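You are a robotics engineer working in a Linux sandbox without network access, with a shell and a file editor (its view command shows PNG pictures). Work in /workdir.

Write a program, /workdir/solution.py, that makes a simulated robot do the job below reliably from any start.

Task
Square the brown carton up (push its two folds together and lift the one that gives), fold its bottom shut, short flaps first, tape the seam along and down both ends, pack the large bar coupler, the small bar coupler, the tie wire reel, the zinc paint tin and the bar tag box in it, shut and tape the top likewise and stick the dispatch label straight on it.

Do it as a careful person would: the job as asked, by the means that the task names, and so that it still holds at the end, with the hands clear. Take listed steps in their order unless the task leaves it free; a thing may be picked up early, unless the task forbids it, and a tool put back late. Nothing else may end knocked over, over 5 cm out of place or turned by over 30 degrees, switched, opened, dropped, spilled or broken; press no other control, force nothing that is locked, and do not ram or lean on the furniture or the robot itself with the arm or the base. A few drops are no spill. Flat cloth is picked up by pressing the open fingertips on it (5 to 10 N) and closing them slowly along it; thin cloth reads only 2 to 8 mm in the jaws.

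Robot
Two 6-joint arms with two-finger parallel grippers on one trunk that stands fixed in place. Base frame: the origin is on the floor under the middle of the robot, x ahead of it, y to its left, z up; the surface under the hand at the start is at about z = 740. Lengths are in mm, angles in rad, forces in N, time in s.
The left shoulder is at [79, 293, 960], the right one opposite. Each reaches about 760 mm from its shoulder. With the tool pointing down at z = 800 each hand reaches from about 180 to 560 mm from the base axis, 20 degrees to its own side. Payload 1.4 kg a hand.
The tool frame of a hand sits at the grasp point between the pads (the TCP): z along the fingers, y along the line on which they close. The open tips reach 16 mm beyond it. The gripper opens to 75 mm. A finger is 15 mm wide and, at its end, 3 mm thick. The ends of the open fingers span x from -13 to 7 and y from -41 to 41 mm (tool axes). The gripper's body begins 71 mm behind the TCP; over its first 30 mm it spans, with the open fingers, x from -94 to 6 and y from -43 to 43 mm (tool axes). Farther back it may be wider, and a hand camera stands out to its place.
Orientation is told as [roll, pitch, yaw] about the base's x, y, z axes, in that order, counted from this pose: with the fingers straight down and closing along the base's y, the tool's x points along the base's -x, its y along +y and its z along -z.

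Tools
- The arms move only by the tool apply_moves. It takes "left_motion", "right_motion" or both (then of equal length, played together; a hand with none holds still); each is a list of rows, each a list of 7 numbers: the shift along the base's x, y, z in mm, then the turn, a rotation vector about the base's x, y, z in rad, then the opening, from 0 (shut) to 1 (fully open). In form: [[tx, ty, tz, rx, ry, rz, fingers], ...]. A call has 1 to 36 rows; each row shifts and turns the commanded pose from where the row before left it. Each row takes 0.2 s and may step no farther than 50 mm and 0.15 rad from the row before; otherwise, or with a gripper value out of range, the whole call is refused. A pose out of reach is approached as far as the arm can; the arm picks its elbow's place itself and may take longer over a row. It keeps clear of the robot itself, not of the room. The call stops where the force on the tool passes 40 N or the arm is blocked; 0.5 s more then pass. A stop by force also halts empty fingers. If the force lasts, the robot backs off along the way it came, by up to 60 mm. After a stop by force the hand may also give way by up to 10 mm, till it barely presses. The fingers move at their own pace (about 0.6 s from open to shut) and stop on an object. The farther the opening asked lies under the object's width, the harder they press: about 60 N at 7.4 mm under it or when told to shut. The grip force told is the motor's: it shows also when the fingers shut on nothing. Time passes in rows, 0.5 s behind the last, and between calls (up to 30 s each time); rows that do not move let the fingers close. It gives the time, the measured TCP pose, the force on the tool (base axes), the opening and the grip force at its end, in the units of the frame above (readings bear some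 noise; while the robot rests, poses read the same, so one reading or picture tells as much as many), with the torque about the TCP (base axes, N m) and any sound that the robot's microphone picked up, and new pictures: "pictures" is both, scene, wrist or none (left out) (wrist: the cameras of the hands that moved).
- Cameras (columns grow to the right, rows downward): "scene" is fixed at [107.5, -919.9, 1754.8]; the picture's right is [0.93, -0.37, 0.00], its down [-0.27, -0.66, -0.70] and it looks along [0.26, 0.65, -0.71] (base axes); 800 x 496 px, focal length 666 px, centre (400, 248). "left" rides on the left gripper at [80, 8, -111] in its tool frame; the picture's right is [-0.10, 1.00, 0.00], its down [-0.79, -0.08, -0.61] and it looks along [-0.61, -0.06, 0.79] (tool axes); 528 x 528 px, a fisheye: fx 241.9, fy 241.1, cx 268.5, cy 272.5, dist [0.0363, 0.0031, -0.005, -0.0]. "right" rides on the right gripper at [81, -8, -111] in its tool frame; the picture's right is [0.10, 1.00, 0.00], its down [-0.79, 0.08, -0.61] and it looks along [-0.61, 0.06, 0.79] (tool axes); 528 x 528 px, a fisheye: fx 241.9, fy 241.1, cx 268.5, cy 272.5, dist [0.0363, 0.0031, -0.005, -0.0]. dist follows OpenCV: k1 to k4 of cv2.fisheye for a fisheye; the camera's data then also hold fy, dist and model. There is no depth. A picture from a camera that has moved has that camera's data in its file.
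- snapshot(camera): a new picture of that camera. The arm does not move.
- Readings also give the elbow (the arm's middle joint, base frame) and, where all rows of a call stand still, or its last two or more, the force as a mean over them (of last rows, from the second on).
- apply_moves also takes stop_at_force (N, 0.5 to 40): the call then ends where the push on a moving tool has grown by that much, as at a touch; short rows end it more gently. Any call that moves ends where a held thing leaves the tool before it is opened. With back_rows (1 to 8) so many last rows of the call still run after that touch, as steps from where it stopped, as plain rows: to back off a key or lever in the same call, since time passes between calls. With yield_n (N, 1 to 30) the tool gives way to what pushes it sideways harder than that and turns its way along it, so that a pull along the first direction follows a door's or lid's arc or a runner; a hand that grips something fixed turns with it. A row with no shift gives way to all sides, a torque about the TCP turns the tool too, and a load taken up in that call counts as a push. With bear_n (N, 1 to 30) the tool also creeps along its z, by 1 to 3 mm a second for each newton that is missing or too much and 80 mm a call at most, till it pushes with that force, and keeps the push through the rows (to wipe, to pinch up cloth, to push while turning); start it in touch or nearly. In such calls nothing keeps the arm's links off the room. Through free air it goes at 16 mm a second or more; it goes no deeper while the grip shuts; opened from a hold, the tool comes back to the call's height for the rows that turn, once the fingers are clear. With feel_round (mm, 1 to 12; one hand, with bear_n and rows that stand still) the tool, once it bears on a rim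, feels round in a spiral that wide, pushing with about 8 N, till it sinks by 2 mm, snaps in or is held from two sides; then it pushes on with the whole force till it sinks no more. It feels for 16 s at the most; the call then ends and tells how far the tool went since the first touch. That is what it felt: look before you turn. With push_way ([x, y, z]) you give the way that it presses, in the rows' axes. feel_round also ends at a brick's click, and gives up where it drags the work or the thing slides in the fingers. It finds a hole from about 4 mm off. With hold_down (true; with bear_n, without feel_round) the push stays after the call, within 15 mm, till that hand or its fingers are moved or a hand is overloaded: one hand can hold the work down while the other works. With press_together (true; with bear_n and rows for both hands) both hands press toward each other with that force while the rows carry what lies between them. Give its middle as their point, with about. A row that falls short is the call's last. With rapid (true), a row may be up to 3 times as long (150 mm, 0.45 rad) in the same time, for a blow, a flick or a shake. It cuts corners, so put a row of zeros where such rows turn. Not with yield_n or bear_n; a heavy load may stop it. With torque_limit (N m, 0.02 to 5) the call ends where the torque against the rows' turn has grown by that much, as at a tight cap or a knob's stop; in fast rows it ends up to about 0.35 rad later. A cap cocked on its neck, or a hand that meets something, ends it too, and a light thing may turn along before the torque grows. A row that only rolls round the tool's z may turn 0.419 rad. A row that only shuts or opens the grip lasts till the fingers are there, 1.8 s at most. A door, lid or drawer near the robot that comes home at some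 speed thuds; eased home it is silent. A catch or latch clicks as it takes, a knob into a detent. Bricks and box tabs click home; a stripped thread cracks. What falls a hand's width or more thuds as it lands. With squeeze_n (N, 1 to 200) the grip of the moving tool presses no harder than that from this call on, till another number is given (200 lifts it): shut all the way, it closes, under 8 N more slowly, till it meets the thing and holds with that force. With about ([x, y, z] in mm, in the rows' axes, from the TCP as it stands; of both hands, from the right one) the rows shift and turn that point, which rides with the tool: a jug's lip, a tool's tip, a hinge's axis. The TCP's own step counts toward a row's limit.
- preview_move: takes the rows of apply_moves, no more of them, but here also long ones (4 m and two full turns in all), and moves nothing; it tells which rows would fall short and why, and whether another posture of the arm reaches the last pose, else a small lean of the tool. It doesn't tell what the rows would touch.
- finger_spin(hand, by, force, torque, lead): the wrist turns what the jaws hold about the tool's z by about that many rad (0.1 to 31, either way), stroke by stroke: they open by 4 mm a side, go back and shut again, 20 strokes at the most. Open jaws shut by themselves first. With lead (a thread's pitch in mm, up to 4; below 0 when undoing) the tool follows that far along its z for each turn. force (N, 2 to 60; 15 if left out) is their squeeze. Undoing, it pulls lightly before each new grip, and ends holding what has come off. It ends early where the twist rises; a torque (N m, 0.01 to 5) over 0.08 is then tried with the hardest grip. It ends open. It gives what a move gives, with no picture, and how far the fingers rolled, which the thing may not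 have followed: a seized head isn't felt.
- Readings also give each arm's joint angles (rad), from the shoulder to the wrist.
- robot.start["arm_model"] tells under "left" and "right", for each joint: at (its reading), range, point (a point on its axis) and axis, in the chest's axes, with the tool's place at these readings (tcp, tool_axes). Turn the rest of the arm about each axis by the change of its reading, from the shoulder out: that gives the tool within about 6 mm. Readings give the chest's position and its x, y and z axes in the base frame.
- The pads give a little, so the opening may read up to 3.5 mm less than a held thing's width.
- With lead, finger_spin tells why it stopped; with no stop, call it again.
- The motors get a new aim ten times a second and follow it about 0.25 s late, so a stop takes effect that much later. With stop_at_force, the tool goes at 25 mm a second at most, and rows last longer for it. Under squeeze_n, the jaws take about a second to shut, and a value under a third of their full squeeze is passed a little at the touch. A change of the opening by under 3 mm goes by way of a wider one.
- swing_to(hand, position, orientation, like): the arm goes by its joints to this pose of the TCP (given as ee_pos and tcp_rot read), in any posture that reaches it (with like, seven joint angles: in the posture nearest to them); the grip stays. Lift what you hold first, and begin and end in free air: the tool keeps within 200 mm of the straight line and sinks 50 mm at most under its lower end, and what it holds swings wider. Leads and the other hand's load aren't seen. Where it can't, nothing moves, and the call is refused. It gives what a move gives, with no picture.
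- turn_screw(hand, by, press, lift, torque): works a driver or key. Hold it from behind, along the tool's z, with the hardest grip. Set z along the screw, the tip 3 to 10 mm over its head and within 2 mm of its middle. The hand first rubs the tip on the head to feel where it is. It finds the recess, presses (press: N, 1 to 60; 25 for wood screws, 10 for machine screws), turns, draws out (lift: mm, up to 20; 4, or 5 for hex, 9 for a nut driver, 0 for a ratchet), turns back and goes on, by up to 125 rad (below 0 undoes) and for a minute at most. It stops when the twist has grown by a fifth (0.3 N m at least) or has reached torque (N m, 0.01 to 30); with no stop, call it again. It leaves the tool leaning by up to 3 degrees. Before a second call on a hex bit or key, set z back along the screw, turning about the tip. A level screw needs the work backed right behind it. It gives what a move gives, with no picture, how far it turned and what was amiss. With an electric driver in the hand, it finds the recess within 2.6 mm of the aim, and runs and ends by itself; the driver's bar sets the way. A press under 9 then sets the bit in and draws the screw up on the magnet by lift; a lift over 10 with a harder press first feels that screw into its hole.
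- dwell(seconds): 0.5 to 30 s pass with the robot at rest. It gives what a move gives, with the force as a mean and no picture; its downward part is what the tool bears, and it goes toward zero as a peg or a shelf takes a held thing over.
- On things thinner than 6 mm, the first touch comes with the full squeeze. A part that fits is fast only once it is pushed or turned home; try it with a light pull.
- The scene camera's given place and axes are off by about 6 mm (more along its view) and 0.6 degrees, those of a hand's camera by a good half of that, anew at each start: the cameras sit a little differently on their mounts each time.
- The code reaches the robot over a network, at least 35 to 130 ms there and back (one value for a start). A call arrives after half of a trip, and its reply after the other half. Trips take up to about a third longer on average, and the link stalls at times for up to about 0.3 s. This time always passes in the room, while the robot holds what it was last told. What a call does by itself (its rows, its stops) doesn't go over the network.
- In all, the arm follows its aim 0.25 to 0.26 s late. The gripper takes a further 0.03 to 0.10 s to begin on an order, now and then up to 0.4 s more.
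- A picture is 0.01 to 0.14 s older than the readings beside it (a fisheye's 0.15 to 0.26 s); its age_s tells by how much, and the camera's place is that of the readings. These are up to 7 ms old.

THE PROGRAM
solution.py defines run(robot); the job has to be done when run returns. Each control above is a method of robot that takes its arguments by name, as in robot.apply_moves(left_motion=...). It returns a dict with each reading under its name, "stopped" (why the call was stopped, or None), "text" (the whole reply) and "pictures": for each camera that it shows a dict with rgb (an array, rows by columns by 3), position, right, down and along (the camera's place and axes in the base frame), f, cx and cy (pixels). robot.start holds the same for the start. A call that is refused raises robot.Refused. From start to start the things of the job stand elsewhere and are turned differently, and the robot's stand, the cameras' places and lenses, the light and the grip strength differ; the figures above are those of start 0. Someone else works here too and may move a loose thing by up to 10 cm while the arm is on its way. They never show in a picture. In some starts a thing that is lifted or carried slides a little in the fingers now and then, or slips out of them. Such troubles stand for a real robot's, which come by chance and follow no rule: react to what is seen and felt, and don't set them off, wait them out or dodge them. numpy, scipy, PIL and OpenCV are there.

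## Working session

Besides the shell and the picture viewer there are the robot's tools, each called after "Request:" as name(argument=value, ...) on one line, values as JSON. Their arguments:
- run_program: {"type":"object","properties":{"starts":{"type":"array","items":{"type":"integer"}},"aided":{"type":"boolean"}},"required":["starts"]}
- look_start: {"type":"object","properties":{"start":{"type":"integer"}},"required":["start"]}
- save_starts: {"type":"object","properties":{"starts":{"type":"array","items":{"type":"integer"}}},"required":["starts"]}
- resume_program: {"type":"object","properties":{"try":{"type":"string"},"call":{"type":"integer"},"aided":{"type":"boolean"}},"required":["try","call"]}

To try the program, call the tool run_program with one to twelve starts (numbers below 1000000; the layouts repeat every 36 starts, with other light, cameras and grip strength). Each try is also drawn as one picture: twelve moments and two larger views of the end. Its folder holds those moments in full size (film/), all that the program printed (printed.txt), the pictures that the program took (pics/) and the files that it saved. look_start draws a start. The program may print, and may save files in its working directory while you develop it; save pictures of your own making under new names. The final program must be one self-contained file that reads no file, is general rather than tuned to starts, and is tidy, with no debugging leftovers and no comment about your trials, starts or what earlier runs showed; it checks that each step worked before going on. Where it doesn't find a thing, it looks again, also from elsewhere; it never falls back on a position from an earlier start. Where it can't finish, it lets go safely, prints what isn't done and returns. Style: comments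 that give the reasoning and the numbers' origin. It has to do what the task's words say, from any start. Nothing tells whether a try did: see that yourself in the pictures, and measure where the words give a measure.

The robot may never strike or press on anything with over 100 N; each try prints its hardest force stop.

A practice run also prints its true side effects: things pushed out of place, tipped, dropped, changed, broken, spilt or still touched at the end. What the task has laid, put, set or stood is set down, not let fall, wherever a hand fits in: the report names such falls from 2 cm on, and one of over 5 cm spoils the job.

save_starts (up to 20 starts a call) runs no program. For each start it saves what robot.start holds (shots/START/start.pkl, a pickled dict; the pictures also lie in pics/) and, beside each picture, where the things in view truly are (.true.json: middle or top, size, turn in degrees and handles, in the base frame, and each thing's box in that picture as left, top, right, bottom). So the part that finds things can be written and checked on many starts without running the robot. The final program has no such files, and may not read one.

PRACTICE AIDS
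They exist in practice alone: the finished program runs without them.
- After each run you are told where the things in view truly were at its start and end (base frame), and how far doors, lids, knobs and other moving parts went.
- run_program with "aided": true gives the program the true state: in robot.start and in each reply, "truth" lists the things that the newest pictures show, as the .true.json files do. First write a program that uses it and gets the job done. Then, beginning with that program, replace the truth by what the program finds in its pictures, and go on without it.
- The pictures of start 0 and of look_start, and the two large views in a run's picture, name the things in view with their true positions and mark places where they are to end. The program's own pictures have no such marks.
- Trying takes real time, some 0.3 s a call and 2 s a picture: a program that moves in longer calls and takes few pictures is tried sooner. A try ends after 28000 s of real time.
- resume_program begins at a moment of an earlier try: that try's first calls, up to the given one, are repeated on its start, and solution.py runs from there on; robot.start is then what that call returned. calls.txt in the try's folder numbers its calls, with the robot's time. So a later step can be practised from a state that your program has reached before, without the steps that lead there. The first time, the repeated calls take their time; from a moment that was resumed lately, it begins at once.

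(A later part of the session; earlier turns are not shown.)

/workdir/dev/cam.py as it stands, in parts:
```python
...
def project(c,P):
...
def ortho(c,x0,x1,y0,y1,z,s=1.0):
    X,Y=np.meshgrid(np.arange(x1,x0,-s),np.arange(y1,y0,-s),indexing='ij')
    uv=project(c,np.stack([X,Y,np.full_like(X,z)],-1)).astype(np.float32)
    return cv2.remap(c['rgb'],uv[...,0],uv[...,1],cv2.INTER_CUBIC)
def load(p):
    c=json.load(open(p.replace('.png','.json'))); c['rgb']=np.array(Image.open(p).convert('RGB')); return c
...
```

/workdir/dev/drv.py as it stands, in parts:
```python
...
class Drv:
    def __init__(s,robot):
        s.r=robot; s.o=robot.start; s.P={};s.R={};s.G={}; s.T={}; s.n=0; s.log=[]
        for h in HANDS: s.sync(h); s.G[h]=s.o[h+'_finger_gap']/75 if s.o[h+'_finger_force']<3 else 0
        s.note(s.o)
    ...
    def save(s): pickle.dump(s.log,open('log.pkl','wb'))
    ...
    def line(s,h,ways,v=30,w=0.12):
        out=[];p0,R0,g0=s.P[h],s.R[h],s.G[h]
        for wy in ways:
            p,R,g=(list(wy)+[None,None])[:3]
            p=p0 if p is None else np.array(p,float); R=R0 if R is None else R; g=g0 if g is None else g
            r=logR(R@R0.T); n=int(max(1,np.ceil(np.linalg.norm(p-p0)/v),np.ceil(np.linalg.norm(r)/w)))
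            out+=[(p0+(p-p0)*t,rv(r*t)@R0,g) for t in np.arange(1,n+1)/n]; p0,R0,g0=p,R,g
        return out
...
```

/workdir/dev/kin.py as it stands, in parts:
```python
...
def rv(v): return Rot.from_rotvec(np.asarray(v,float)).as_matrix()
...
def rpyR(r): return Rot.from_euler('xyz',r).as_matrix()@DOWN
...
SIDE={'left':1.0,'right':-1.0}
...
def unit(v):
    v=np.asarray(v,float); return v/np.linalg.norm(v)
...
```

Request:
run_program(starts=[4,5,11,34], aided=true)

```text
start 4: the program ran to its end; ended at 163 s after 49 calls; force stops 0; side effects: none; picture: runs/006_start4/film.png
truly, at the start (base frame, mm): brown carton middle [460.0, -145.0, 742.0], turned -90.0 degrees; large bar coupler middle [297.0, 89.0, 756.0], turned -177.0 degrees; brown carton inside top [415.0, -145.0, 828.0], turned -90.0 degrees; small bar coupler middle [340.0, 220.0, 753.0], turned -120.0 degrees; tie wire reel middle [488.0, 22.0, 755.0], turned 95.0 degrees; zinc paint tin middle [362.0, 138.0, 760.0], turned 86.0 degrees; bar tag box middle [444.0, 137.0, 755.0], turned 88.0 degrees; dispatch label middle [605.0, 70.0, 815.0], turned -90.0 degrees; brown carton left bottom flap middle [370.0, -110.0, 749.0], turned to 0.0 degrees (shut 90.0, open 0.0); brown carton front bottom flap middle [366.0, -145.0, 742.0], turned to 0.0 degrees (shut 90.0, open 0.0); brown carton left wall middle [460.0, -110.0, 749.0], turned to 2.0 degrees (shut 90.0, open 0.0); label feeder middle [631.0, 70.0, 777.0], turned -90.0 degrees; brown carton back bottom flap middle [366.0, -315.0, 752.0], turned to 0.0 degrees (shut 90.0, open 0.0); brown carton left top flap middle [550.0, -110.0, 749.0], turned to 0.0 degrees (shut 90.0, open 0.0); brown carton back wall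 middle [460.0, -315.0, 752.0], turned to 178.0 degrees (shut 90.0, open 0.0); brown carton front top flap middle [554.0, -145.0, 742.0], turned to 0.0 degrees (shut 90.0, open 0.0)
truly, at the end (base frame, mm): large bar coupler middle [297.0, 89.0, 756.0], turned -177.0 degrees; brown carton inside top [415.0, -145.0, 828.0], turned -90.0 degrees; small bar coupler middle [340.0, 220.0, 753.0], turned -120.0 degrees; tie wire reel middle [488.0, 22.0, 755.0], turned 95.0 degrees; zinc paint tin middle [362.0, 138.0, 760.0], turned 86.0 degrees; bar tag box middle [444.0, 137.0, 755.0], turned 88.0 degrees; dispatch label middle [605.0, 70.0, 815.0], turned -90.0 degrees; brown carton back bottom flap middle [366.0, -315.0, 752.0], turned to 0.0 degrees (shut 90.0, open 0.0); red tape gun middle [504.0, -571.0, 769.0], turned 10.0 degrees; brown carton back wall middle [460.0, -315.0, 752.0], turned to 178.0 degrees (shut 90.0, open 0.0); brown carton back top flap middle [554.0, -315.0, 752.0], turned to 0.0 degrees (shut 90.0, open 0.0); brown carton front bottom flap middle [366.0, -145.0, 742.0], turned to 0.0 degrees (shut 90.0, open 0.0)
truly, parts that move: brown carton left bottom flap turns from 90 (shut) to 0 (open) degrees: 0 at the start, 0 to 0 on the way, 0 at the end; brown carton front bottom flap turns from 90 (shut) to 0 (open) degrees: 0 at the start, 0 to 0 on the way, 0 at the end; brown carton left wall turns from 90 (shut) to 0 (open) degrees: 2 at the start, 2 to 2 on the way, 2 at the end; brown carton back bottom flap turns from 90 (shut) to 0 (open) degrees: 0 at the start, 0 to 0 on the way, 0 at the end; brown carton left top flap turns from 90 (shut) to 0 (open) degrees: 0 at the start, 0 to 0 on the way, 0 at the end; brown carton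 back wall turns from 90 (shut) to 0 (open) degrees: 178 at the start, 178 to 178 on the way, 178 at the end; brown carton front top flap turns from 90 (shut) to 0 (open) degrees: 0 at the start, 0 to 0 on the way, 0 at the end; brown carton back top flap turns from 90 (shut) to 0 (open) degrees: 0 at the start, 0 to 0 on the way, 0 at the end
5 t86.2  r [ 259.9 -520.   950.1] err [-0.1  0.   0.1] [ 0.3 -0.1  0. ] F [-0.3, 0.0, -0.4] gap 75.0 0.1
26 t89.8  l [ 398.8   31.1 1015.6] err [0.7 1.  1.4] [ 0.3  0.  -0. ] F [1.0, 0.1, -0.3] gap 75.0 0.0
27 t94.4  l [359.  -24.4 899.4] err [ 1.1  0.5 -1.7] [-0.1  0.2  0. ] F [1.3, -1.3, 0.8] gap 75.0 0.0
28 t98.8  l [ 369.2 -123.9  941.9] err [0.1 1.3 1.8] [-0.3 -0.2 -0.2] F [-1.1, 1.4, -0.6] gap 75.0 0.0
29 t100.8  l [ 345.3 -177.3  912.6] err [-0.6  0.3  1.7] [-0.3  0.3  0.3] F [0.5, 0.5, 0.5] gap 75.0 0.1
30 t103.9  l [371.7 -49.2 964.8] err [ 0.1 -1.4 -5.1] [ 0.4  0.  -0.3] F [0.3, -0.6, 0.6] gap 75.0 0.0
31 t106.2  l [ 310.8 -249.7 1011.9] err [-1.8 -1.8  3.6] [-0.2 -0.3 -0.4] F [0.1, -0.7, -0.9] gap 75.0 0.0
32 t109.0  l [381.   38.4 917.7] err [-0.4 -1.3  0.2] [ 0.2  0.6 -0. ] F [-0.4, 0.4, 0.3] gap 75.0 0.1
33 t111.7  l [ 310.1 -165.8  970.9] err [-1.4 -1.  -2.6] [ 0.6  0.3 -0.4] F [0.4, -0.4, -0.2] gap 75.0 0.0
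34 t115.7  l [436.7 -86.6 910. ] err [-0.5 -1.1  2.4] [-0.3  0.1 -0.4] F [-0.1, 1.0, 0.6] gap 75.0 0.0
35 t120.7  l [320.8 -48.9 888. ] err [ 0.3  0.4 -2.8] [ 0.3 -0.3 -0.1] F [0.3, 0.2, -0.1] gap 75.0 0.0
36 t126.0  l [ 373.9 -107.1  939.5] err [-0.4  0.6 -0.1] [0.  0.2 0.3] F [0.3, 0.3, -0.5] gap 75.0 0.1
37 t128.4  l [ 396.6 -119.9  895.6] err [-0.6  2.   2.7] [-0.1 -0.2 -0.2] F [0.3, 1.1, -0.1] gap 75.0 0.1
38 t130.8  l [372.2  11.3 898.4] err [-0.9 -0.5  0.8] [-0.   0.1  0.1] F [0.6, -1.1, -1.0] gap 75.0 0.1
39 t134.0  l [ 396.2 -186.1  912.5] err [-0.4  1.   2.7] [-0.5  0.1 -0.1] F [1.2, -0.5, 1.2] gap 75.0 0.1
40 t135.8  l [ 329.7 -125.6  931.9] err [ 1.6 -0.3  5.3] [-0.6  0.3 -0.3] F [2.0, -3.0, 0.9] gap 75.0 0.0
41 t140.9  l [ 365.7 -166.3  901.7] err [-0.7 -0.7 -2.7] [ 0.5 -0.1 -0.2] F [0.8, -1.0, 0.6] gap 75.0 0.0
42 t144.5  l [482.2  24.  980.2] err [ 1.5  0.2 -2.2] [ 0.2  0.2 -0. ] F [0.4, 0.2, -0.6] gap 75.0 0.0
43 t146.3  l [428.9  47.7 872.2] err [ 1.4  1.6 -3. ] [ 0.3 -0.1 -0.2] F [1.2, 0.0, -0.4] gap 75.0 0.1
44 t147.9  l [399.6  27.8 902.8] err [ 0.7 -0.  -3.2] [ 0.2  0.  -0.2] F [0.4, -0.6, -0.5] gap 75.0 0.1
45 t150.9  l [572.7 -90.9 921.6] err [-0.   2.2  6. ] [-0.6  0.1  0.3] F [-0.3, 0.0, 0.7] gap 75.0 0.1
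46 t154.6  l [321.  -94.1 960.5] err [ 0.5  0.4 -1.4] [ 0.1  0.1 -0.4] F [-0.5, -1.1, 0.1] gap 75.0 0.1
47 t157.0  l [ 406.5 -197.9  901.7] err [-0.1  1.   1.8] [-0.5  0.1  0.1] F [0.7, 0.0, 0.5] gap 75.0 0.1
48 t163.0  l [260.9 382.2 949.9] err [ 0.9  2.2 -0.1] [ 0.5 -0.  -0.2] F [-1.8, -1.2, 0.4] gap 75.0 0.0

start 5: the program crashed; ended at 0 s after 2 calls; force stops 0; side effects: none; picture: runs/006_start5/film.png
truly, at the start (base frame, mm): brown carton middle [410.0, -145.0, 742.0], turned -90.0 degrees; large bar coupler middle [305.0, 55.0, 756.0], turned -90.0 degrees; brown carton inside top [365.0, -145.0, 828.0], turned -90.0 degrees; small bar coupler middle [471.0, 259.0, 753.0], turned -47.0 degrees; tie wire reel middle [402.0, 46.0, 755.0], turned -95.0 degrees; zinc paint tin middle [314.0, 213.0, 760.0], turned -29.0 degrees; bar tag box middle [495.0, 185.0, 755.0], turned 0.0 degrees; dispatch label middle [555.0, 70.0, 815.0], turned -90.0 degrees; brown carton left bottom flap middle [320.0, -110.0, 749.0], turned to 0.0 degrees (shut 90.0, open 0.0); brown carton front bottom flap middle [316.0, -145.0, 742.0], turned to 0.0 degrees (shut 90.0, open 0.0); brown carton left wall middle [410.0, -110.0, 749.0], turned to 2.0 degrees (shut 90.0, open 0.0); brown carton back bottom flap middle [316.0, -315.0, 752.0], turned to 0.0 degrees (shut 90.0, open 0.0); brown carton left top flap middle [500.0, -110.0, 749.0], turned to 0.0 degrees (shut 90.0, open 0.0); brown carton back wall middle [410.0, -315.0, 752.0], turned to 178.0 degrees (shut 90.0, open 0.0); brown carton front top flap middle [504.0, -145.0, 742.0], turned to 0.0 degrees (shut 90.0, open 0.0); brown carton back top flap middle [504.0, -315.0, 752.0], turned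 to 0.0 degrees (shut 90.0, open 0.0)
truly, at the end (base frame, mm): brown carton middle [410.0, -145.0, 742.0], turned -90.0 degrees; large bar coupler middle [305.0, 55.0, 756.0], turned -90.0 degrees; brown carton inside top [365.0, -145.0, 828.0], turned -90.0 degrees; small bar coupler middle [471.0, 259.0, 753.0], turned -47.0 degrees; tie wire reel middle [402.0, 46.0, 755.0], turned -95.0 degrees; zinc paint tin middle [314.0, 213.0, 760.0], turned -29.0 degrees; bar tag box middle [495.0, 185.0, 755.0], turned 0.0 degrees; dispatch label middle [555.0, 70.0, 815.0], turned -90.0 degrees; brown carton left bottom flap middle [320.0, -110.0, 749.0], turned to 0.0 degrees (shut 90.0, open 0.0); brown carton front bottom flap middle [316.0, -145.0, 742.0], turned to 0.0 degrees (shut 90.0, open 0.0); brown carton left wall middle [410.0, -110.0, 749.0], turned to 2.0 degrees (shut 90.0, open 0.0); brown carton back bottom flap middle [316.0, -315.0, 752.0], turned to 0.0 degrees (shut 90.0, open 0.0); brown carton left top flap middle [500.0, -110.0, 749.0], turned to 0.0 degrees (shut 90.0, open 0.0); brown carton back wall middle [410.0, -315.0, 752.0], turned to 178.0 degrees (shut 90.0, open 0.0); brown carton front top flap middle [504.0, -145.0, 742.0], turned to 0.0 degrees (shut 90.0, open 0.0); brown carton back top flap middle [504.0, -315.0, 752.0], turned to 0.0 degrees (shut 90.0, open 0.0)
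truly, parts that move: brown carton left bottom flap turns from 90 (shut) to 0 (open) degrees: 0 at the start, 0 to 0 on the way, 0 at the end; brown carton front bottom flap turns from 90 (shut) to 0 (open) degrees: 0 at the start, 0 to 0 on the way, 0 at the end; brown carton left wall turns from 90 (shut) to 0 (open) degrees: 2 at the start, 2 to 2 on the way, 2 at the end; brown carton back bottom flap turns from 90 (shut) to 0 (open) degrees: 0 at the start, 0 to 0 on the way, 0 at the end; brown carton left top flap turns from 90 (shut) to 0 (open) degrees: 0 at the start, 0 to 0 on the way, 0 at the end; brown carton back wall turns from 90 (shut) to 0 (open) degrees: 178 at the start, 178 to 178 on the way, 178 at the end; brown carton front top flap turns from 90 (shut) to 0 (open) degrees: 0 at the start, 0 to 0 on the way, 0 at the end; brown carton back top flap turns from 90 (shut) to 0 (open) degrees: 0 at the start, 0 to 0 on the way, 0 at the end
Traceback (most recent call last):
  File "solution.py", line 122, in run
    d.jgo('left',*park['left'])
    ~~~~~^^^^^^^^^^^^^^^^^^^^^^
  File "solution.py", line 111, in jgo
    def jgo(s,h,p,R,g=None,tag='',**k): return s.play({h:s.jline(h,np.array(p,float),R,g)},tag,**k)
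                                               ~~~~~~^^^^^^^^^^^^^^^^^^^^^^^^^^^^^^^^^^^^^^^^^^^^^^
  File "solution.py", line 85, in play
    s.o=o=s.r.apply_moves(**a,**k); s.note(o); s.n+=1
          ~~~~~~~~~~~~~~~^^^^^^^^^
Refused: 1.0013333333333332 is not a number from 0 to 1

start 11: the program ran to its end; ended at 164 s after 49 calls; force stops 0; side effects: none; picture: runs/006_start11/film.png
truly, at the start (base frame, mm): brown carton middle [360.0, -34.0, 742.0], turned -89.0 degrees; large bar coupler middle [326.0, 168.0, 756.0], turned -52.0 degrees; brown carton inside top [316.0, -35.0, 828.0], turned -89.0 degrees; small bar coupler middle [289.0, 383.0, 753.0], turned 65.0 degrees; tie wire reel middle [422.0, 185.0, 755.0], turned 158.0 degrees; zinc paint tin middle [367.0, 331.0, 760.0], turned -161.0 degrees; bar tag box middle [528.0, 410.0, 755.0], turned 45.0 degrees; dispatch label middle [555.0, 220.0, 815.0], turned -90.0 degrees; brown carton left bottom flap middle [270.0, -1.0, 749.0], turned to 0.0 degrees (shut 90.0, open 0.0); brown carton front bottom flap middle [266.0, -36.0, 742.0], turned to 0.0 degrees (shut 90.0, open 0.0); brown carton left wall middle [360.0, 1.0, 749.0], turned to 2.0 degrees (shut 90.0, open 0.0); brown carton left top flap middle [450.0, 3.0, 749.0], turned to 0.0 degrees (shut 90.0, open 0.0); brown carton back bottom flap middle [270.0, -206.0, 752.0], turned to 0.0 degrees (shut 90.0, open 0.0); brown carton front top flap middle [454.0, -32.0, 742.0], turned to 0.0 degrees (shut 90.0, open 0.0); brown carton back wall middle [364.0, -204.0, 752.0], turned to 178.0 degrees (shut 90.0, open 0.0); brown carton back top flap middle [457.0, -202.0, 752.0], turned to 0.0 degrees (shut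 90.0, open 0.0)
truly, at the end (base frame, mm): large bar coupler middle [326.0, 168.0, 756.0], turned -52.0 degrees; brown carton inside top [316.0, -35.0, 828.0], turned -89.0 degrees; small bar coupler middle [289.0, 383.0, 753.0], turned 65.0 degrees; tie wire reel middle [422.0, 185.0, 755.0], turned 158.0 degrees; zinc paint tin middle [367.0, 331.0, 760.0], turned -161.0 degrees; bar tag box middle [528.0, 410.0, 755.0], turned 45.0 degrees; dispatch label middle [555.0, 220.0, 815.0], turned -90.0 degrees; red tape gun middle [454.0, -421.0, 769.0], turned 10.0 degrees; brown carton right bottom flap middle [274.0, -241.0, 745.0], turned to -0.0 degrees (shut 90.0, open 0.0); brown carton right wall middle [364.0, -239.0, 745.0], turned to 2.0 degrees (shut 90.0, open 0.0); brown carton back bottom flap middle [270.0, -206.0, 752.0], turned to 0.0 degrees (shut 90.0, open 0.0); brown carton back wall middle [364.0, -204.0, 752.0], turned to 178.0 degrees (shut 90.0, open 0.0); label feeder middle [581.0, 220.0, 777.0], turned -90.0 degrees; brown carton right top flap middle [454.0, -237.0, 745.0], turned to -0.0 degrees (shut 90.0, open 0.0); brown carton back top flap middle [457.0, -202.0, 752.0], turned to 0.0 degrees (shut 90.0, open 0.0); brown carton left bottom flap middle [270.0, -1.0, 749.0], turned to 0.0 degrees (shut 90.0, open 0.0)
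truly, parts that move: brown carton left bottom flap turns from 90 (shut) to 0 (open) degrees: 0 at the start, 0 to 0 on the way, 0 at the end; brown carton front bottom flap turns from 90 (shut) to 0 (open) degrees: 0 at the start, 0 to 0 on the way, 0 at the end; brown carton left wall turns from 90 (shut) to 0 (open) degrees: 2 at the start, 2 to 2 on the way, 2 at the end; brown carton left top flap turns from 90 (shut) to 0 (open) degrees: 0 at the start, 0 to 0 on the way, 0 at the end; brown carton back bottom flap turns from 90 (shut) to 0 (open) degrees: 0 at the start, 0 to 0 on the way, 0 at the end; brown carton front top flap turns from 90 (shut) to 0 (open) degrees: 0 at the start, 0 to 0 on the way, 0 at the end; brown carton back wall turns from 90 (shut) to 0 (open) degrees: 178 at the start, 178 to 178 on the way, 178 at the end; brown carton back top flap turns from 90 (shut) to 0 (open) degrees: 0 at the start, 0 to 0 on the way, 0 at the end
-20.1  92.8] F [0.7, 0.2, 3.2] gap 75.0 0.0
25 t76.5  r [ 258.  -520.7  948.3] err [-2.  -0.7 -1.7] [-0.4 -0.5 -1. ] F [0.8, -1.4, 0.5] gap 75.0 0.0
26 t81.3  l [248.4 -94.2 940.5] err [ 0.1 -1.1 -0.4] [ 0.1  0.2 -0.3] F [-1.1, 0.3, 0.1] gap 75.0 0.1
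27 t85.1  l [ 300.8  142.4 1014.4] err [1.7 1.3 0.2] [ 0.3 -0.5  0. ] F [0.5, 0.7, 1.5] gap 75.0 0.0
28 t89.7  l [259.4  85.2 900.8] err [ 0.5 -0.9 -0.3] [-0.1  0.3 -0. ] F [1.8, -0.3, 0.0] gap 75.0 0.0
29 t94.1  l [270.4 -14.1 940.1] err [0.3 0.1 0. ] [-0.5  0.1 -0.3] F [-0.1, 1.3, -0.5] gap 75.0 0.0
30 t98.3  l [ 427.3  118.4 1016.7] err [0.5 1.4 0.4] [-0.  -0.4  0.1] F [-0.9, -0.5, 0.0] gap 75.0 0.1
31 t101.5  l [247.7 -64.2 909.8] err [ 0.8  2.4 -1.1] [ 0.3  0.3 -0.2] F [1.2, -0.7, -1.2] gap 75.0 0.1
32 t104.3  l [273.4  63.3 971. ] err [0.8 0.1 1.1] [ 0.3 -0.1  0. ] F [0.1, 0.0, 0.0] gap 75.0 0.0
33 t106.7  l [ 213.9 -134.8 1009.6] err [0.3 2.1 1.3] [-0.4  0.2 -0.5] F [0.3, 0.5, -0.5] gap 75.0 0.1
34 t109.7  l [281.4 149.7 915.9] err [-1.  -1.  -1.6] [-0.1  0.1  0.1] F [-0.3, 0.3, 0.3] gap 75.0 0.1
35 t112.3  l [211.8 -52.9 970.2] err [-0.7  0.9 -3.3] [ 0.4  0.3 -0.4] F [-0.3, -0.5, 0.7] gap 75.0 0.1
36 t116.2  l [338.7  24.8 909.6] err [ 0.5 -0.7  2. ] [-0.3  0.2 -0.1] F [-0.2, 0.4, -0.9] gap 75.0 0.0
37 t121.3  l [222.5  62.6 889.5] err [ 1.   0.9 -1.3] [ 0.3 -0.1 -0.4] F [0.5, -0.3, 0.0] gap 75.0 0.1
38 t126.5  l [274.5   4.9 939.4] err [-0.8  1.6 -0.2] [0.5 0.  0.3] F [-0.7, 0.4, -0.4] gap 75.0 0.0
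39 t128.9  l [298.6  -9.1 891.6] err [ 0.4  1.8 -1.3] [ 0.2  0.3 -0.4] F [0.8, -0.2, 0.5] gap 75.0 0.1
40 t130.5  l [401.6 -38.3 932.1] err [0.3 0.3 3.3] [ 0.1 -0.3  0.1] F [-1.3, 0.3, 0.0] gap 75.0 0.0
41 t133.3  l [427.4  10.2 953.7] err [-0.7 -0.1  0. ] [ 0.2 -0.2  0.1] F [2.2, -1.4, 0.5] gap 75.0 0.1
42 t139.5  l [303.  -66.6 883. ] err [ 1.2 -0.9 -1. ] [ 0.1  0.3 -0.1] F [0.3, 0.5, -0.2] gap 75.0 0.0
43 t141.3  l [322.8 -52.1 911.3] err [ 1.  -1.9 -2.7] [0.4 0.2 0.1] F [0.5, -1.7, 0.0] gap 75.0 0.1
44 t146.7  l [300.1 -76.9 910.7] err [ 2.5 -0.8  0.9] [-0.8  0.2  0.2] F [0.1, -0.3, 0.3] gap 75.0 0.0
45 t151.7  l [308.5 -61.1 905. ] err [0.9 0.2 0.4] [-0.1 -0.4 -0.5] F [0.1, -0.2, -0.1] gap 75.0 0.1
46 t153.5  l [ 235.  -116.5  916.8] err [ 2.3  0.5 -1.8] [ 0.3  0.1 -0.2] F [-0.1, -0.1, 0.6] gap 75.0 0.1
47 t158.6  l [231.1 -14.6 926. ] err [ 2.  -0.3 -0.6] [-0.6  0.2  0.4] F [-0.4, 0.9, 0.5] gap 75.0 0.0
48 t163.6  l [264.  381.9 950.1] err [4.  1.9 0.1] [ 0.7 -0.3 -0.1] F [1.2, 0.3, 0.5] gap 75.0 0.1

start 34: the program crashed; ended at 0 s after 2 calls; force stops 0; side effects: none; picture: runs/006_start34/film.png
truly, at the start (base frame, mm): brown carton middle [460.0, 5.0, 742.0], turned -90.0 degrees; large bar coupler middle [442.0, 289.0, 756.0], turned 78.0 degrees; brown carton inside top [415.0, 5.0, 828.0], turned -90.0 degrees; small bar coupler middle [358.0, 170.0, 753.0], turned -20.0 degrees; tie wire reel middle [460.0, 205.0, 755.0], turned -90.0 degrees; zinc paint tin middle [416.0, 371.0, 760.0], turned 47.0 degrees; bar tag box middle [529.0, 401.0, 755.0], turned 134.0 degrees; dispatch label middle [605.0, 220.0, 815.0], turned -90.0 degrees; brown carton left bottom flap middle [370.0, 40.0, 749.0], turned to 0.0 degrees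 (shut 90.0, open 0.0); brown carton front bottom flap middle [366.0, 5.0, 742.0], turned to 0.0 degrees (shut 90.0, open 0.0); brown carton back bottom flap middle [366.0, -165.0, 752.0], turned to 0.0 degrees (shut 90.0, open 0.0); brown carton left wall middle [460.0, 40.0, 749.0], turned to 2.0 degrees (shut 90.0, open 0.0); brown carton back wall middle [460.0, -165.0, 752.0], turned to 178.0 degrees (shut 90.0, open 0.0); brown carton left top flap middle [550.0, 40.0, 749.0], turned to 0.0 degrees (shut 90.0, open 0.0); brown carton front top flap middle [554.0, 5.0, 742.0], turned to 0.0 degrees (shut 90.0, open 0.0); brown carton back top flap middle [554.0, -165.0, 752.0], turned to 0.0 degrees (shut 90.0, open 0.0)
truly, at the end (base frame, mm): brown carton middle [460.0, 5.0, 742.0], turned -90.0 degrees; large bar coupler middle [442.0, 289.0, 756.0], turned 78.0 degrees; brown carton inside top [415.0, 5.0, 828.0], turned -90.0 degrees; small bar coupler middle [358.0, 170.0, 753.0], turned -20.0 degrees; tie wire reel middle [460.0, 205.0, 755.0], turned -90.0 degrees; zinc paint tin middle [416.0, 371.0, 760.0], turned 47.0 degrees; bar tag box middle [529.0, 401.0, 755.0], turned 134.0 degrees; dispatch label middle [605.0, 220.0, 815.0], turned -90.0 degrees; brown carton left bottom flap middle [370.0, 40.0, 749.0], turned to 0.0 degrees (shut 90.0, open 0.0); brown carton front bottom flap middle [366.0, 5.0, 742.0], turned to 0.0 degrees (shut 90.0, open 0.0); brown carton back bottom flap middle [366.0, -165.0, 752.0], turned to 0.0 degrees (shut 90.0, open 0.0); brown carton left wall middle [460.0, 40.0, 749.0], turned to 2.0 degrees (shut 90.0, open 0.0); brown carton back wall middle [460.0, -165.0, 752.0], turned to 178.0 degrees (shut 90.0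, open 0.0); brown carton left top flap middle [550.0, 40.0, 749.0], turned to 0.0 degrees (shut 90.0, open 0.0); brown carton front top flap middle [554.0, 5.0, 742.0], turned to 0.0 degrees (shut 90.0, open 0.0); brown carton back top flap middle [554.0, -165.0, 752.0], turned to 0.0 degrees (shut 90.0, open 0.0)
truly, parts that move: brown carton left bottom flap turns from 90 (shut) to 0 (open) degrees: 0 at the start, 0 to 0 on the way, 0 at the end; brown carton front bottom flap turns from 90 (shut) to 0 (open) degrees: 0 at the start, 0 to 0 on the way, 0 at the end; brown carton back bottom flap turns from 90 (shut) to 0 (open) degrees: 0 at the start, 0 to 0 on the way, 0 at the end; brown carton left wall turns from 90 (shut) to 0 (open) degrees: 2 at the start, 2 to 2 on the way, 2 at the end; brown carton back wall turns from 90 (shut) to 0 (open) degrees: 178 at the start, 178 to 178 on the way, 178 at the end; brown carton left top flap turns from 90 (shut) to 0 (open) degrees: 0 at the start, 0 to 0 on the way, 0 at the end; brown carton front top flap turns from 90 (shut) to 0 (open) degrees: 0 at the start, 0 to 0 on the way, 0 at the end; brown carton back top flap turns from 90 (shut) to 0 (open) degrees: 0 at the start, 0 to 0 on the way, 0 at the end
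Traceback (most recent call last):
  File "solution.py", line 122, in run
    d.jgo('left',*park['left'])
    ~~~~~^^^^^^^^^^^^^^^^^^^^^^
  File "solution.py", line 111, in jgo
    def jgo(s,h,p,R,g=None,tag='',**k): return s.play({h:s.jline(h,np.array(p,float),R,g)},tag,**k)
                                               ~~~~~~^^^^^^^^^^^^^^^^^^^^^^^^^^^^^^^^^^^^^^^^^^^^^^
  File "solution.py", line 85, in play
    s.o=o=s.r.apply_moves(**a,**k); s.note(o); s.n+=1
          ~~~~~~~~~~~~~~~^^^^^^^^^
Refused: 1.0013333333333332 is not a number from 0 to 1
```

```bash
ls /workdir/runs
```

```text
003_start4
004_start4
005_start4
006_start11
006_start34
006_start4
006_start5
```

```bash
cd /workdir; sed -i "s|s.G\[h\]=s.o\[h+'_finger_gap'\]/75|s.G[h]=min(1,max(0,s.o[h+'_finger_gap']/75))|" dev/drv.py
python3 -c "
import sys; sys.path.insert(0,'dev')
from cam import *
import glob
ims=[]
for r,x,y in(('006_start4',460,-145),):
  f=sorted(glob.glob(f'runs/{r}/pics/*scene.png'))[0]
  o=ortho(load(f),x-160,x+160,y-320,y+150,752,0.5).copy()
  ims.append(o)
  for f in sorted(glob.glob(f'runs/{r}/pics/*right.png'))[1:4]+sorted(glob.glob(f'runs/{r}/pics/*left.png'))[3:5]:
    ims.append(ortho(load(f),x-160,x+160,y-320,y+150,752,0.5).copy())
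for o in ims:
  for u in (120,-50,-290): cv2.line(o,(int((150-u)*2),0),(int((150-u)*2),640),(255,0,0),1)
  for v in (137,50.5,-50.5,-137): cv2.line(o,(0,int((160-v)*2)),(940,int((160-v)*2)),(255,0,0),1)
Image.fromarray(np.vstack([np.hstack(ims[i*2:i*2+2]) for i in range(3)])).save('tmp/a.png')
"
```

```text
(no output)
```

View /workdir/tmp/a.png

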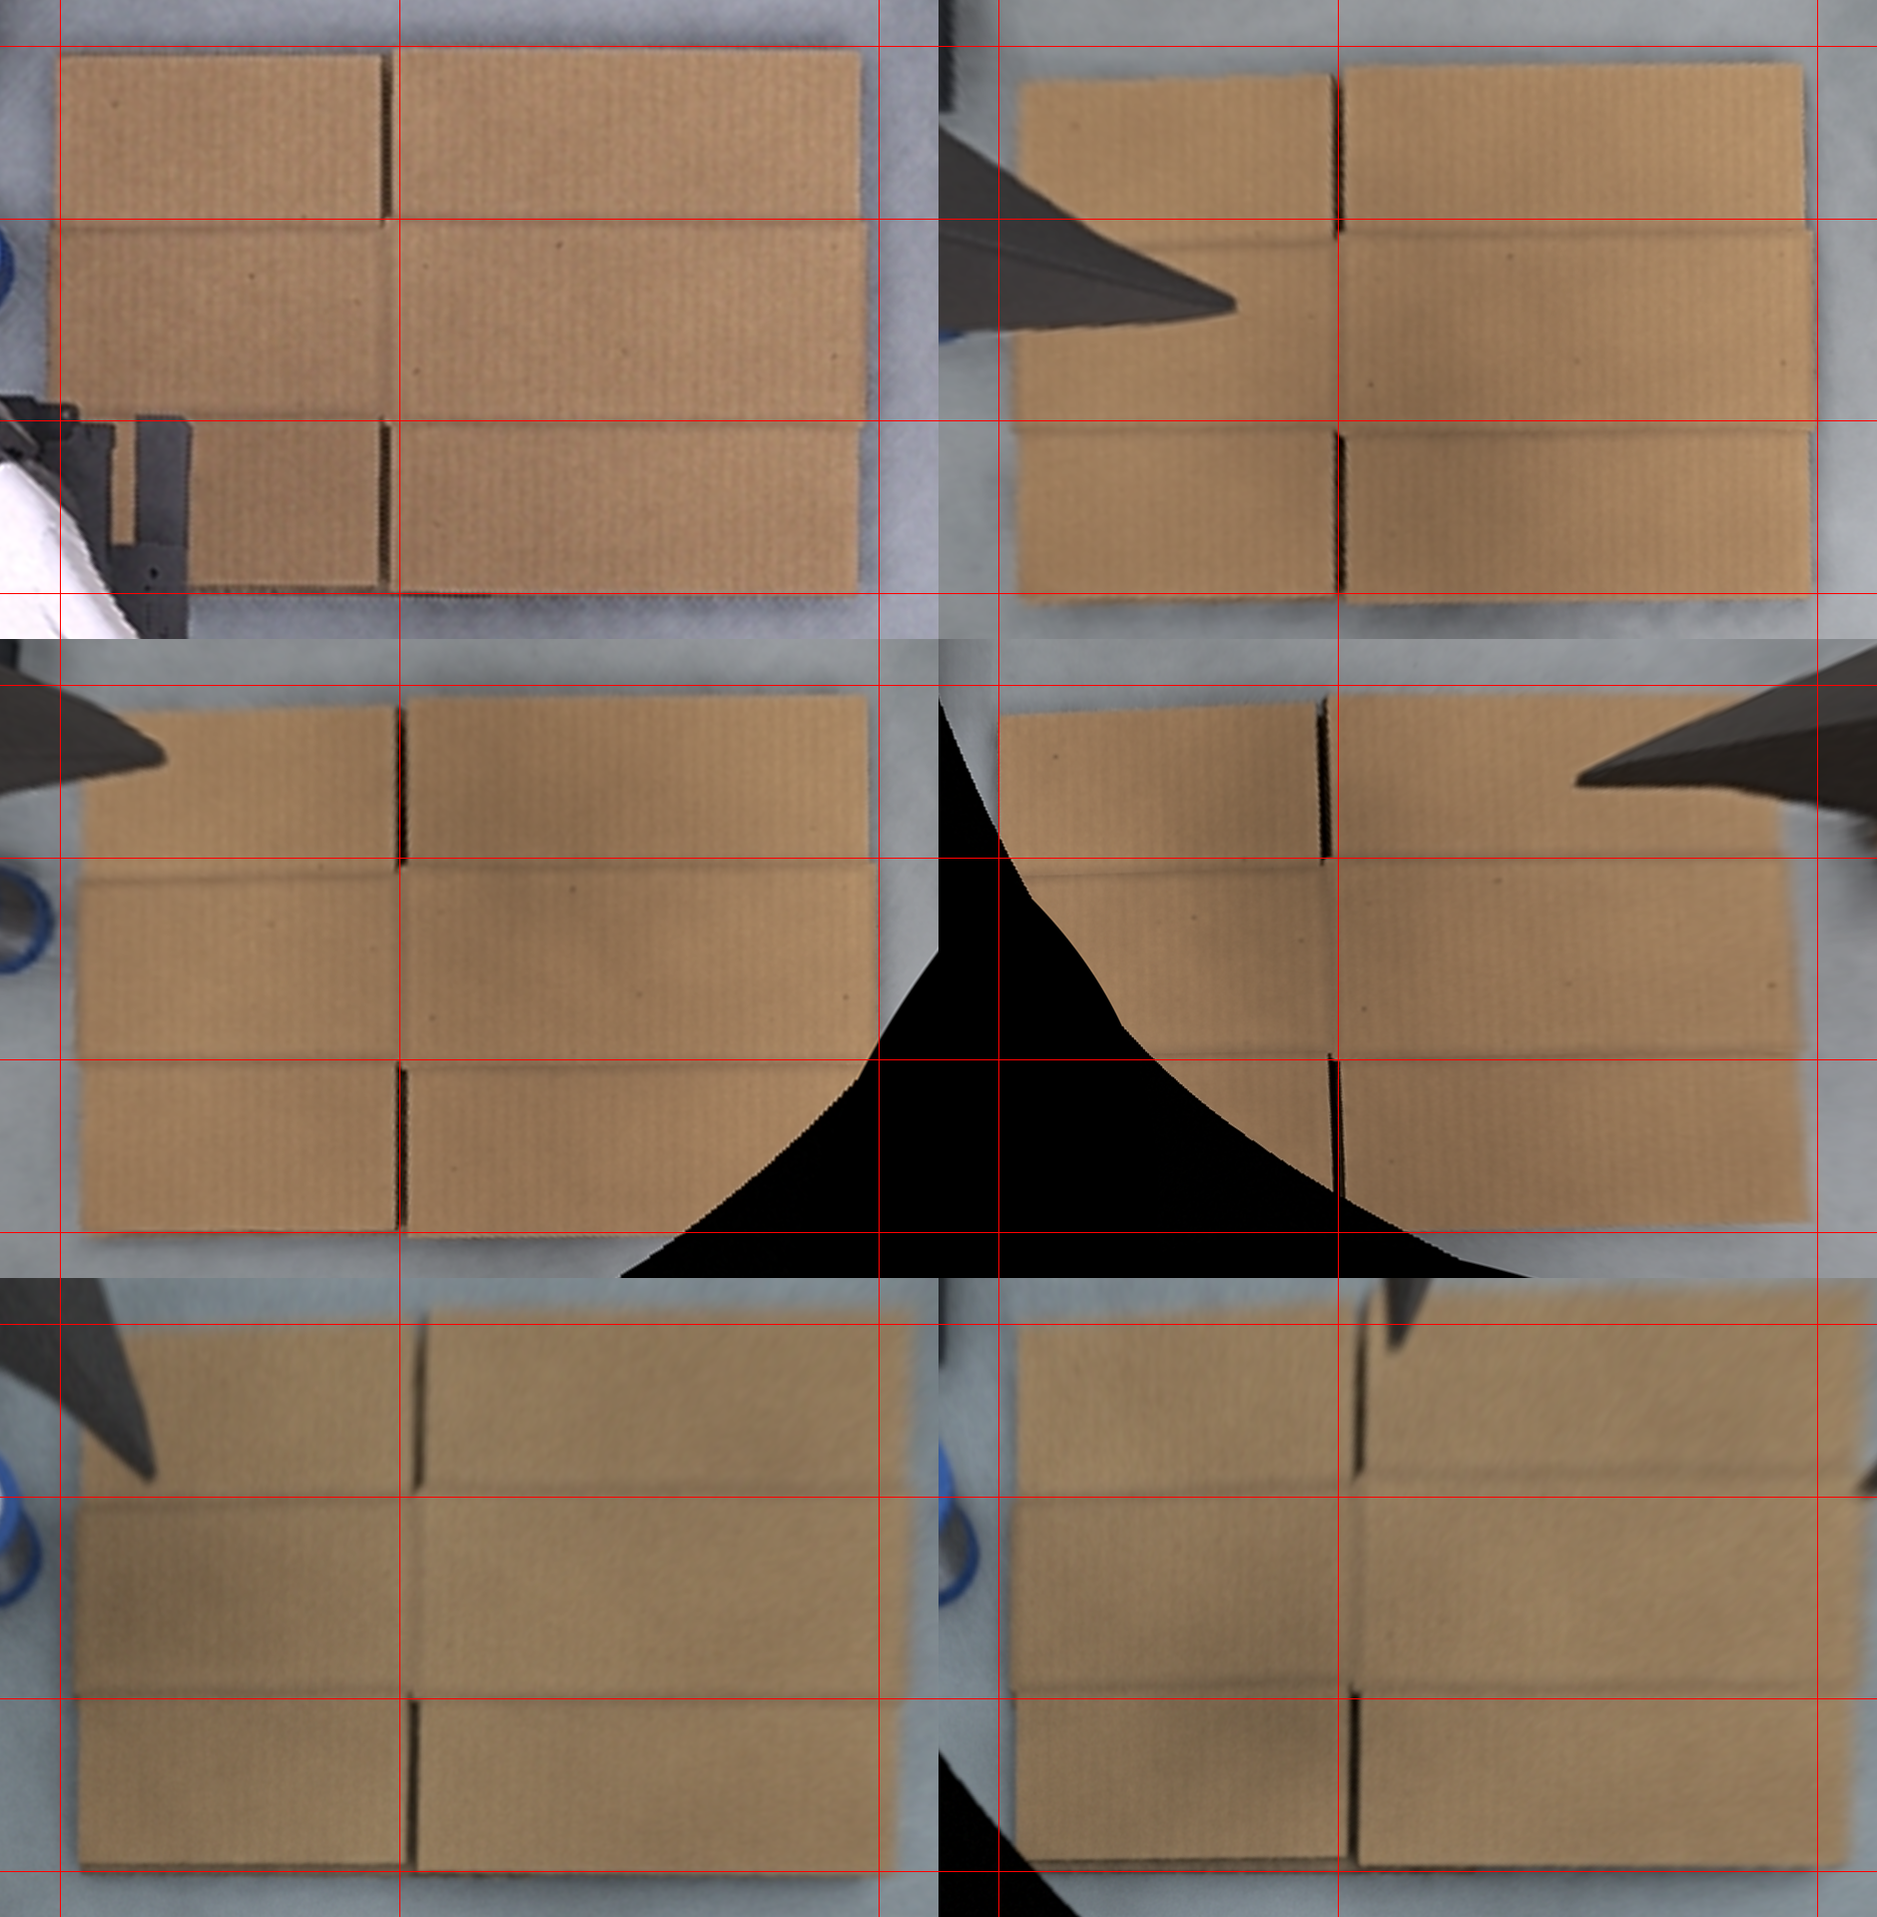

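```bash
cd /workdir; cat > dev/cal1.py <<'E'
import sys; sys.path.insert(0,'dev')
from cam import *
from kin import *
import glob
from scipy.optimize import least_squares
from scipy.ndimage import map_coordinates, gaussian_filter1d
np.set_printoptions(precision=2,suppress=True,linewidth=200)
def flat_edges(FL=136.3):
    zt=lambda u: 753.5 if u<=-50 else 753.5-(u+50)*6.5/170
    E=[]
    def seg(a,b,n):
        L=np.hypot(a[0]-b[0],a[1]-b[1])
        for t in np.linspace(0.08,0.92,int(L/7)):
            u=a[0]+(b[0]-a[0])*t;v=a[1]+(b[1]-a[1])*t;E.append([u,v,zt(u),*n,0])
    for s in(1,-1):
        seg((-53,s*FL),(-287,s*FL),(0,s)); seg((117,s*(FL-3.5)),(-47,s*(FL-3.5)),(0,s))
        seg((-287,s*51),(-287,s*FL),(-1,0)); seg((117,s*47),(117,s*132),(1,0))
        seg((-53,s*51),(-53,s*FL),(1,0)); seg((-47,s*51),(-47,s*132),(-1,0))
    seg((-290,-50),(-290,50),(-1,0)); seg((120,-47),(120,47),(1,0))
    E=np.array(E); return E[:,:3],E[:,3:]
def moved(c,x,piv):
    R=rv(x[3:]); d=dict(c); d['position']=piv+R@(np.array(c['position'])-piv)+x[:3]
    for k in('right','down','along'): d[k]=R@np.array(c[k])
    return d
def find(c,S,P,N,w):
    T=np.cross(N,[0,0,1.]);uv=project(c,P);t=project(c,P+T)-uv;n=np.stack([t[:,1],-t[:,0]],1);n/=np.linalg.norm(n,axis=1)[:,None]
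    n*=np.sign(((project(c,P+N)-uv)*n).sum(1))[:,None]
    s=np.arange(-w-2,w+2.1,0.25);pts=uv[:,None]+s[None,:,None]*n[:,None]
    pr=map_coordinates(S,[pts[...,1]-0.5*OFF,pts[...,0]-0.5*OFF],order=1);g=-gaussian_filter1d(pr,2.5,axis=1,order=1)*4
    g[:,:8]=0;g[:,-8:]=0;i=g.argmax(1);q=uv+s[i,None]*n
    ok=(g.max(1)>5)&(np.hypot(q[:,0]-c['cx'],q[:,1]-c['cy'])<262)&(q.min(1)>3)&(q.max(1)<524)
    ok&=~MASK[np.clip(q[:,1].astype(int),0,527),np.clip(q[:,0].astype(int),0,527)]
    return ok,q,n
OFF=0
out={}
for r in sys.argv[1:]:
    log=pickle.load(open(f'runs/{r}/log.pkl','rb'))
    T={t['name']:t for t in log[0]['truth']}
    a=np.array(T['brown carton back wall']['pivot']);cc=np.array(T['brown carton']['centre']);u=unit((cc-a)*[1,1,0]);v=np.cross(u,[0,0,1])
    P,N=flat_edges();M=np.array([u,v,[0,0,1]]);P=P@M+cc*[1,1,0];N=N@M
    outer=np.abs(flat_edges()[0][:,0]+50)>4
    for h in('right','left'):
        fs=sorted(glob.glob(f'runs/{r}/pics/*_{h}.png'))[1:]
        cs=[load(f) for f in fs]
        MASK=cv2.dilate((np.percentile([c['rgb'].max(2) for c in cs],80,axis=0)<105).astype(np.uint8),np.ones((11,11)))>0
        D=[]
        for c in cs:
            o=min((o for o in log if h+'_ee_pos' in o),key=lambda o:np.linalg.norm(o[h+'_ee_pos']+rpyR(o[h+'_tcp_rot'])@[80,8*SIDE[h],-111]-c['position']))
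            piv=np.array(o[h+'_ee_pos']);S=c['rgb'][...,0].astype(float)-c['rgb'][...,2];x=np.zeros(6)
            for w in(22,12,6,3,2):
                ok,q,n=find(moved(c,x,piv),S,P,N,w)
                if w>6: ok&=outer
                f=lambda x:np.r_[((project(moved(c,x,piv),P[ok])-q[ok])*n[ok]).sum(1),x[:3]/30,x[3:]/0.2]
                s=least_squares(f,x,loss='cauchy',f_scale=w/5,x_scale=[1,1,1,.01,.01,.01]);x=s.x
            qq=np.delete(o[h+'_joint angles'],2)
            R=rpyR(o[h+'_tcp_rot'])
            if len(D)<9 and r==sys.argv[1]: print(h,ok.sum(),'rms %.2f'%np.median(np.abs(s.fun)),x[:3],np.degrees(x[3:]),'tool',np.degrees(R.T@x[3:]),qq)
            c.pop('rgb');D.append(dict(c=c,x=x,piv=piv,q=qq,P=P[ok],uv=q[ok],n=n[ok],o=o,res=np.median(np.abs(s.fun))))
        out[r,h]=D
pickle.dump(out,open('tmp/cal.pkl','wb'))
E
python3 dev/cal1.py 006_start4 006_start11
```

```text
right 218 rms 0.16 [2.21 2.16 3.38] [-0.48 -0.81 -0.74] tool [0.68 0.74 0.65] [ 0.25 -0.04  1.9   1.11  1.62 -1.5 ]
right 184 rms 0.19 [-0.56  0.69  3.4 ] [-0.21 -0.77 -0.58] tool [ 0.9  -0.1   0.39] [ 0.14  0.19  1.62  0.84  1.6  -0.81]
right 144 rms 0.02 [-3.43 -2.87  2.36] [-0.7  -1.57 -1.  ] tool [-0.55 -1.67  0.92] [0.38 0.45 1.8  0.47 2.05 1.37]
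right 172 rms 0.03 [-0.32  0.15  6.29] [ 0.27 -0.74 -0.72] tool [0.64 0.59 0.62] [ 0.63 -0.15  2.83 -0.38  2.04 -1.41]
right 224 rms 0.16 [ 1.19 -3.25  0.31] [-0.47 -0.23 -0.63] tool [ 0.75 -0.12  0.3 ] [-0.19 -0.03  2.01  0.92  1.06 -0.6 ]
right 197 rms 0.23 [-2.58 -4.06  1.25] [-0.36 -1.76 -0.7 ] tool [-1.02 -1.62  0.28] [ 0.51 -0.21  2.69 -0.08  1.97  1.34]
right 196 rms 0.05 [-2.27 -3.16  2.34] [-0.36 -1.74 -0.67] tool [-0.4  -1.72  0.69] [ 0.37 -0.19  2.58  0.19  2.02  0.95]
right 208 rms 0.22 [ 0.8  -2.97  2.2 ] [-0.79 -1.95 -1.04] tool [-0.42 -1.97  1.2 ] [0.74 0.5  1.71 0.81 2.37 1.76]
right 160 rms 0.12 [-3.62 -1.49 -0.05] [ 0.01 -0.97 -1.21] tool [-0.88 -1.07  0.69] [ 0.31 -0.46  2.84 -0.22  1.88  1.68]
left 221 rms 0.25 [ 9.05  3.25 -0.73] [-0.22  1.41 -0.38] tool [ 0.14  0.82 -1.22] [0.29 0.26 1.93 0.09 0.53 0.81]
left 224 rms 0.23 [-1.6   2.17 -3.6 ] [0.54 1.28 0.18] tool [ 1.13  0.32 -0.77] [ 0.82  0.24  2.01  0.23  1.34 -1.  ]
left 221 rms 0.16 [ 4.59  3.92 -2.42] [0.37 0.93 0.53] tool [-0.7   0.67 -0.59] [0.9  0.72 1.04 0.97 1.68 1.06]
left 211 rms 0.16 [ 1.61  2.18 -4.7 ] [0.72 0.78 0.68] tool [-0.61  0.94 -0.56] [1.04 0.82 0.99 0.79 1.74 0.51]
left 189 rms 0.25 [ 8.78  2.75 -1.56] [ 0.31  1.47 -0.67] tool [-0.48  1.28 -0.92] [0.53 0.38 1.87 0.11 0.77 0.99]
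left 150 rms 0.12 [ 4.14  3.86 -6.54] [ 0.94  1.36 -0.04] tool [-1.03  0.97 -0.86] [1.   0.71 1.05 0.54 1.29 1.15]
left 213 rms 0.24 [ 8.91 -0.2  -1.5 ] [-0.28  0.99  0.4 ] tool [ 0.21  0.94 -0.54] [0.57 0.63 1.25 1.18 1.44 0.65]
left 213 rms 0.18 [ 3.27  4.66 -4.86] [0.75 0.8  0.19] tool [-1.06  0.35 -0.04] [1.11 0.36 1.68 0.29 1.91 1.36]
left 155 rms 0.20 [-1.95 -2.38 -7.03] [ 0.44  0.52 -0.49] tool [0.66 0.08 0.52] [ 1.04  0.66  1.66 -0.11  2.33 -0.5 ]
```

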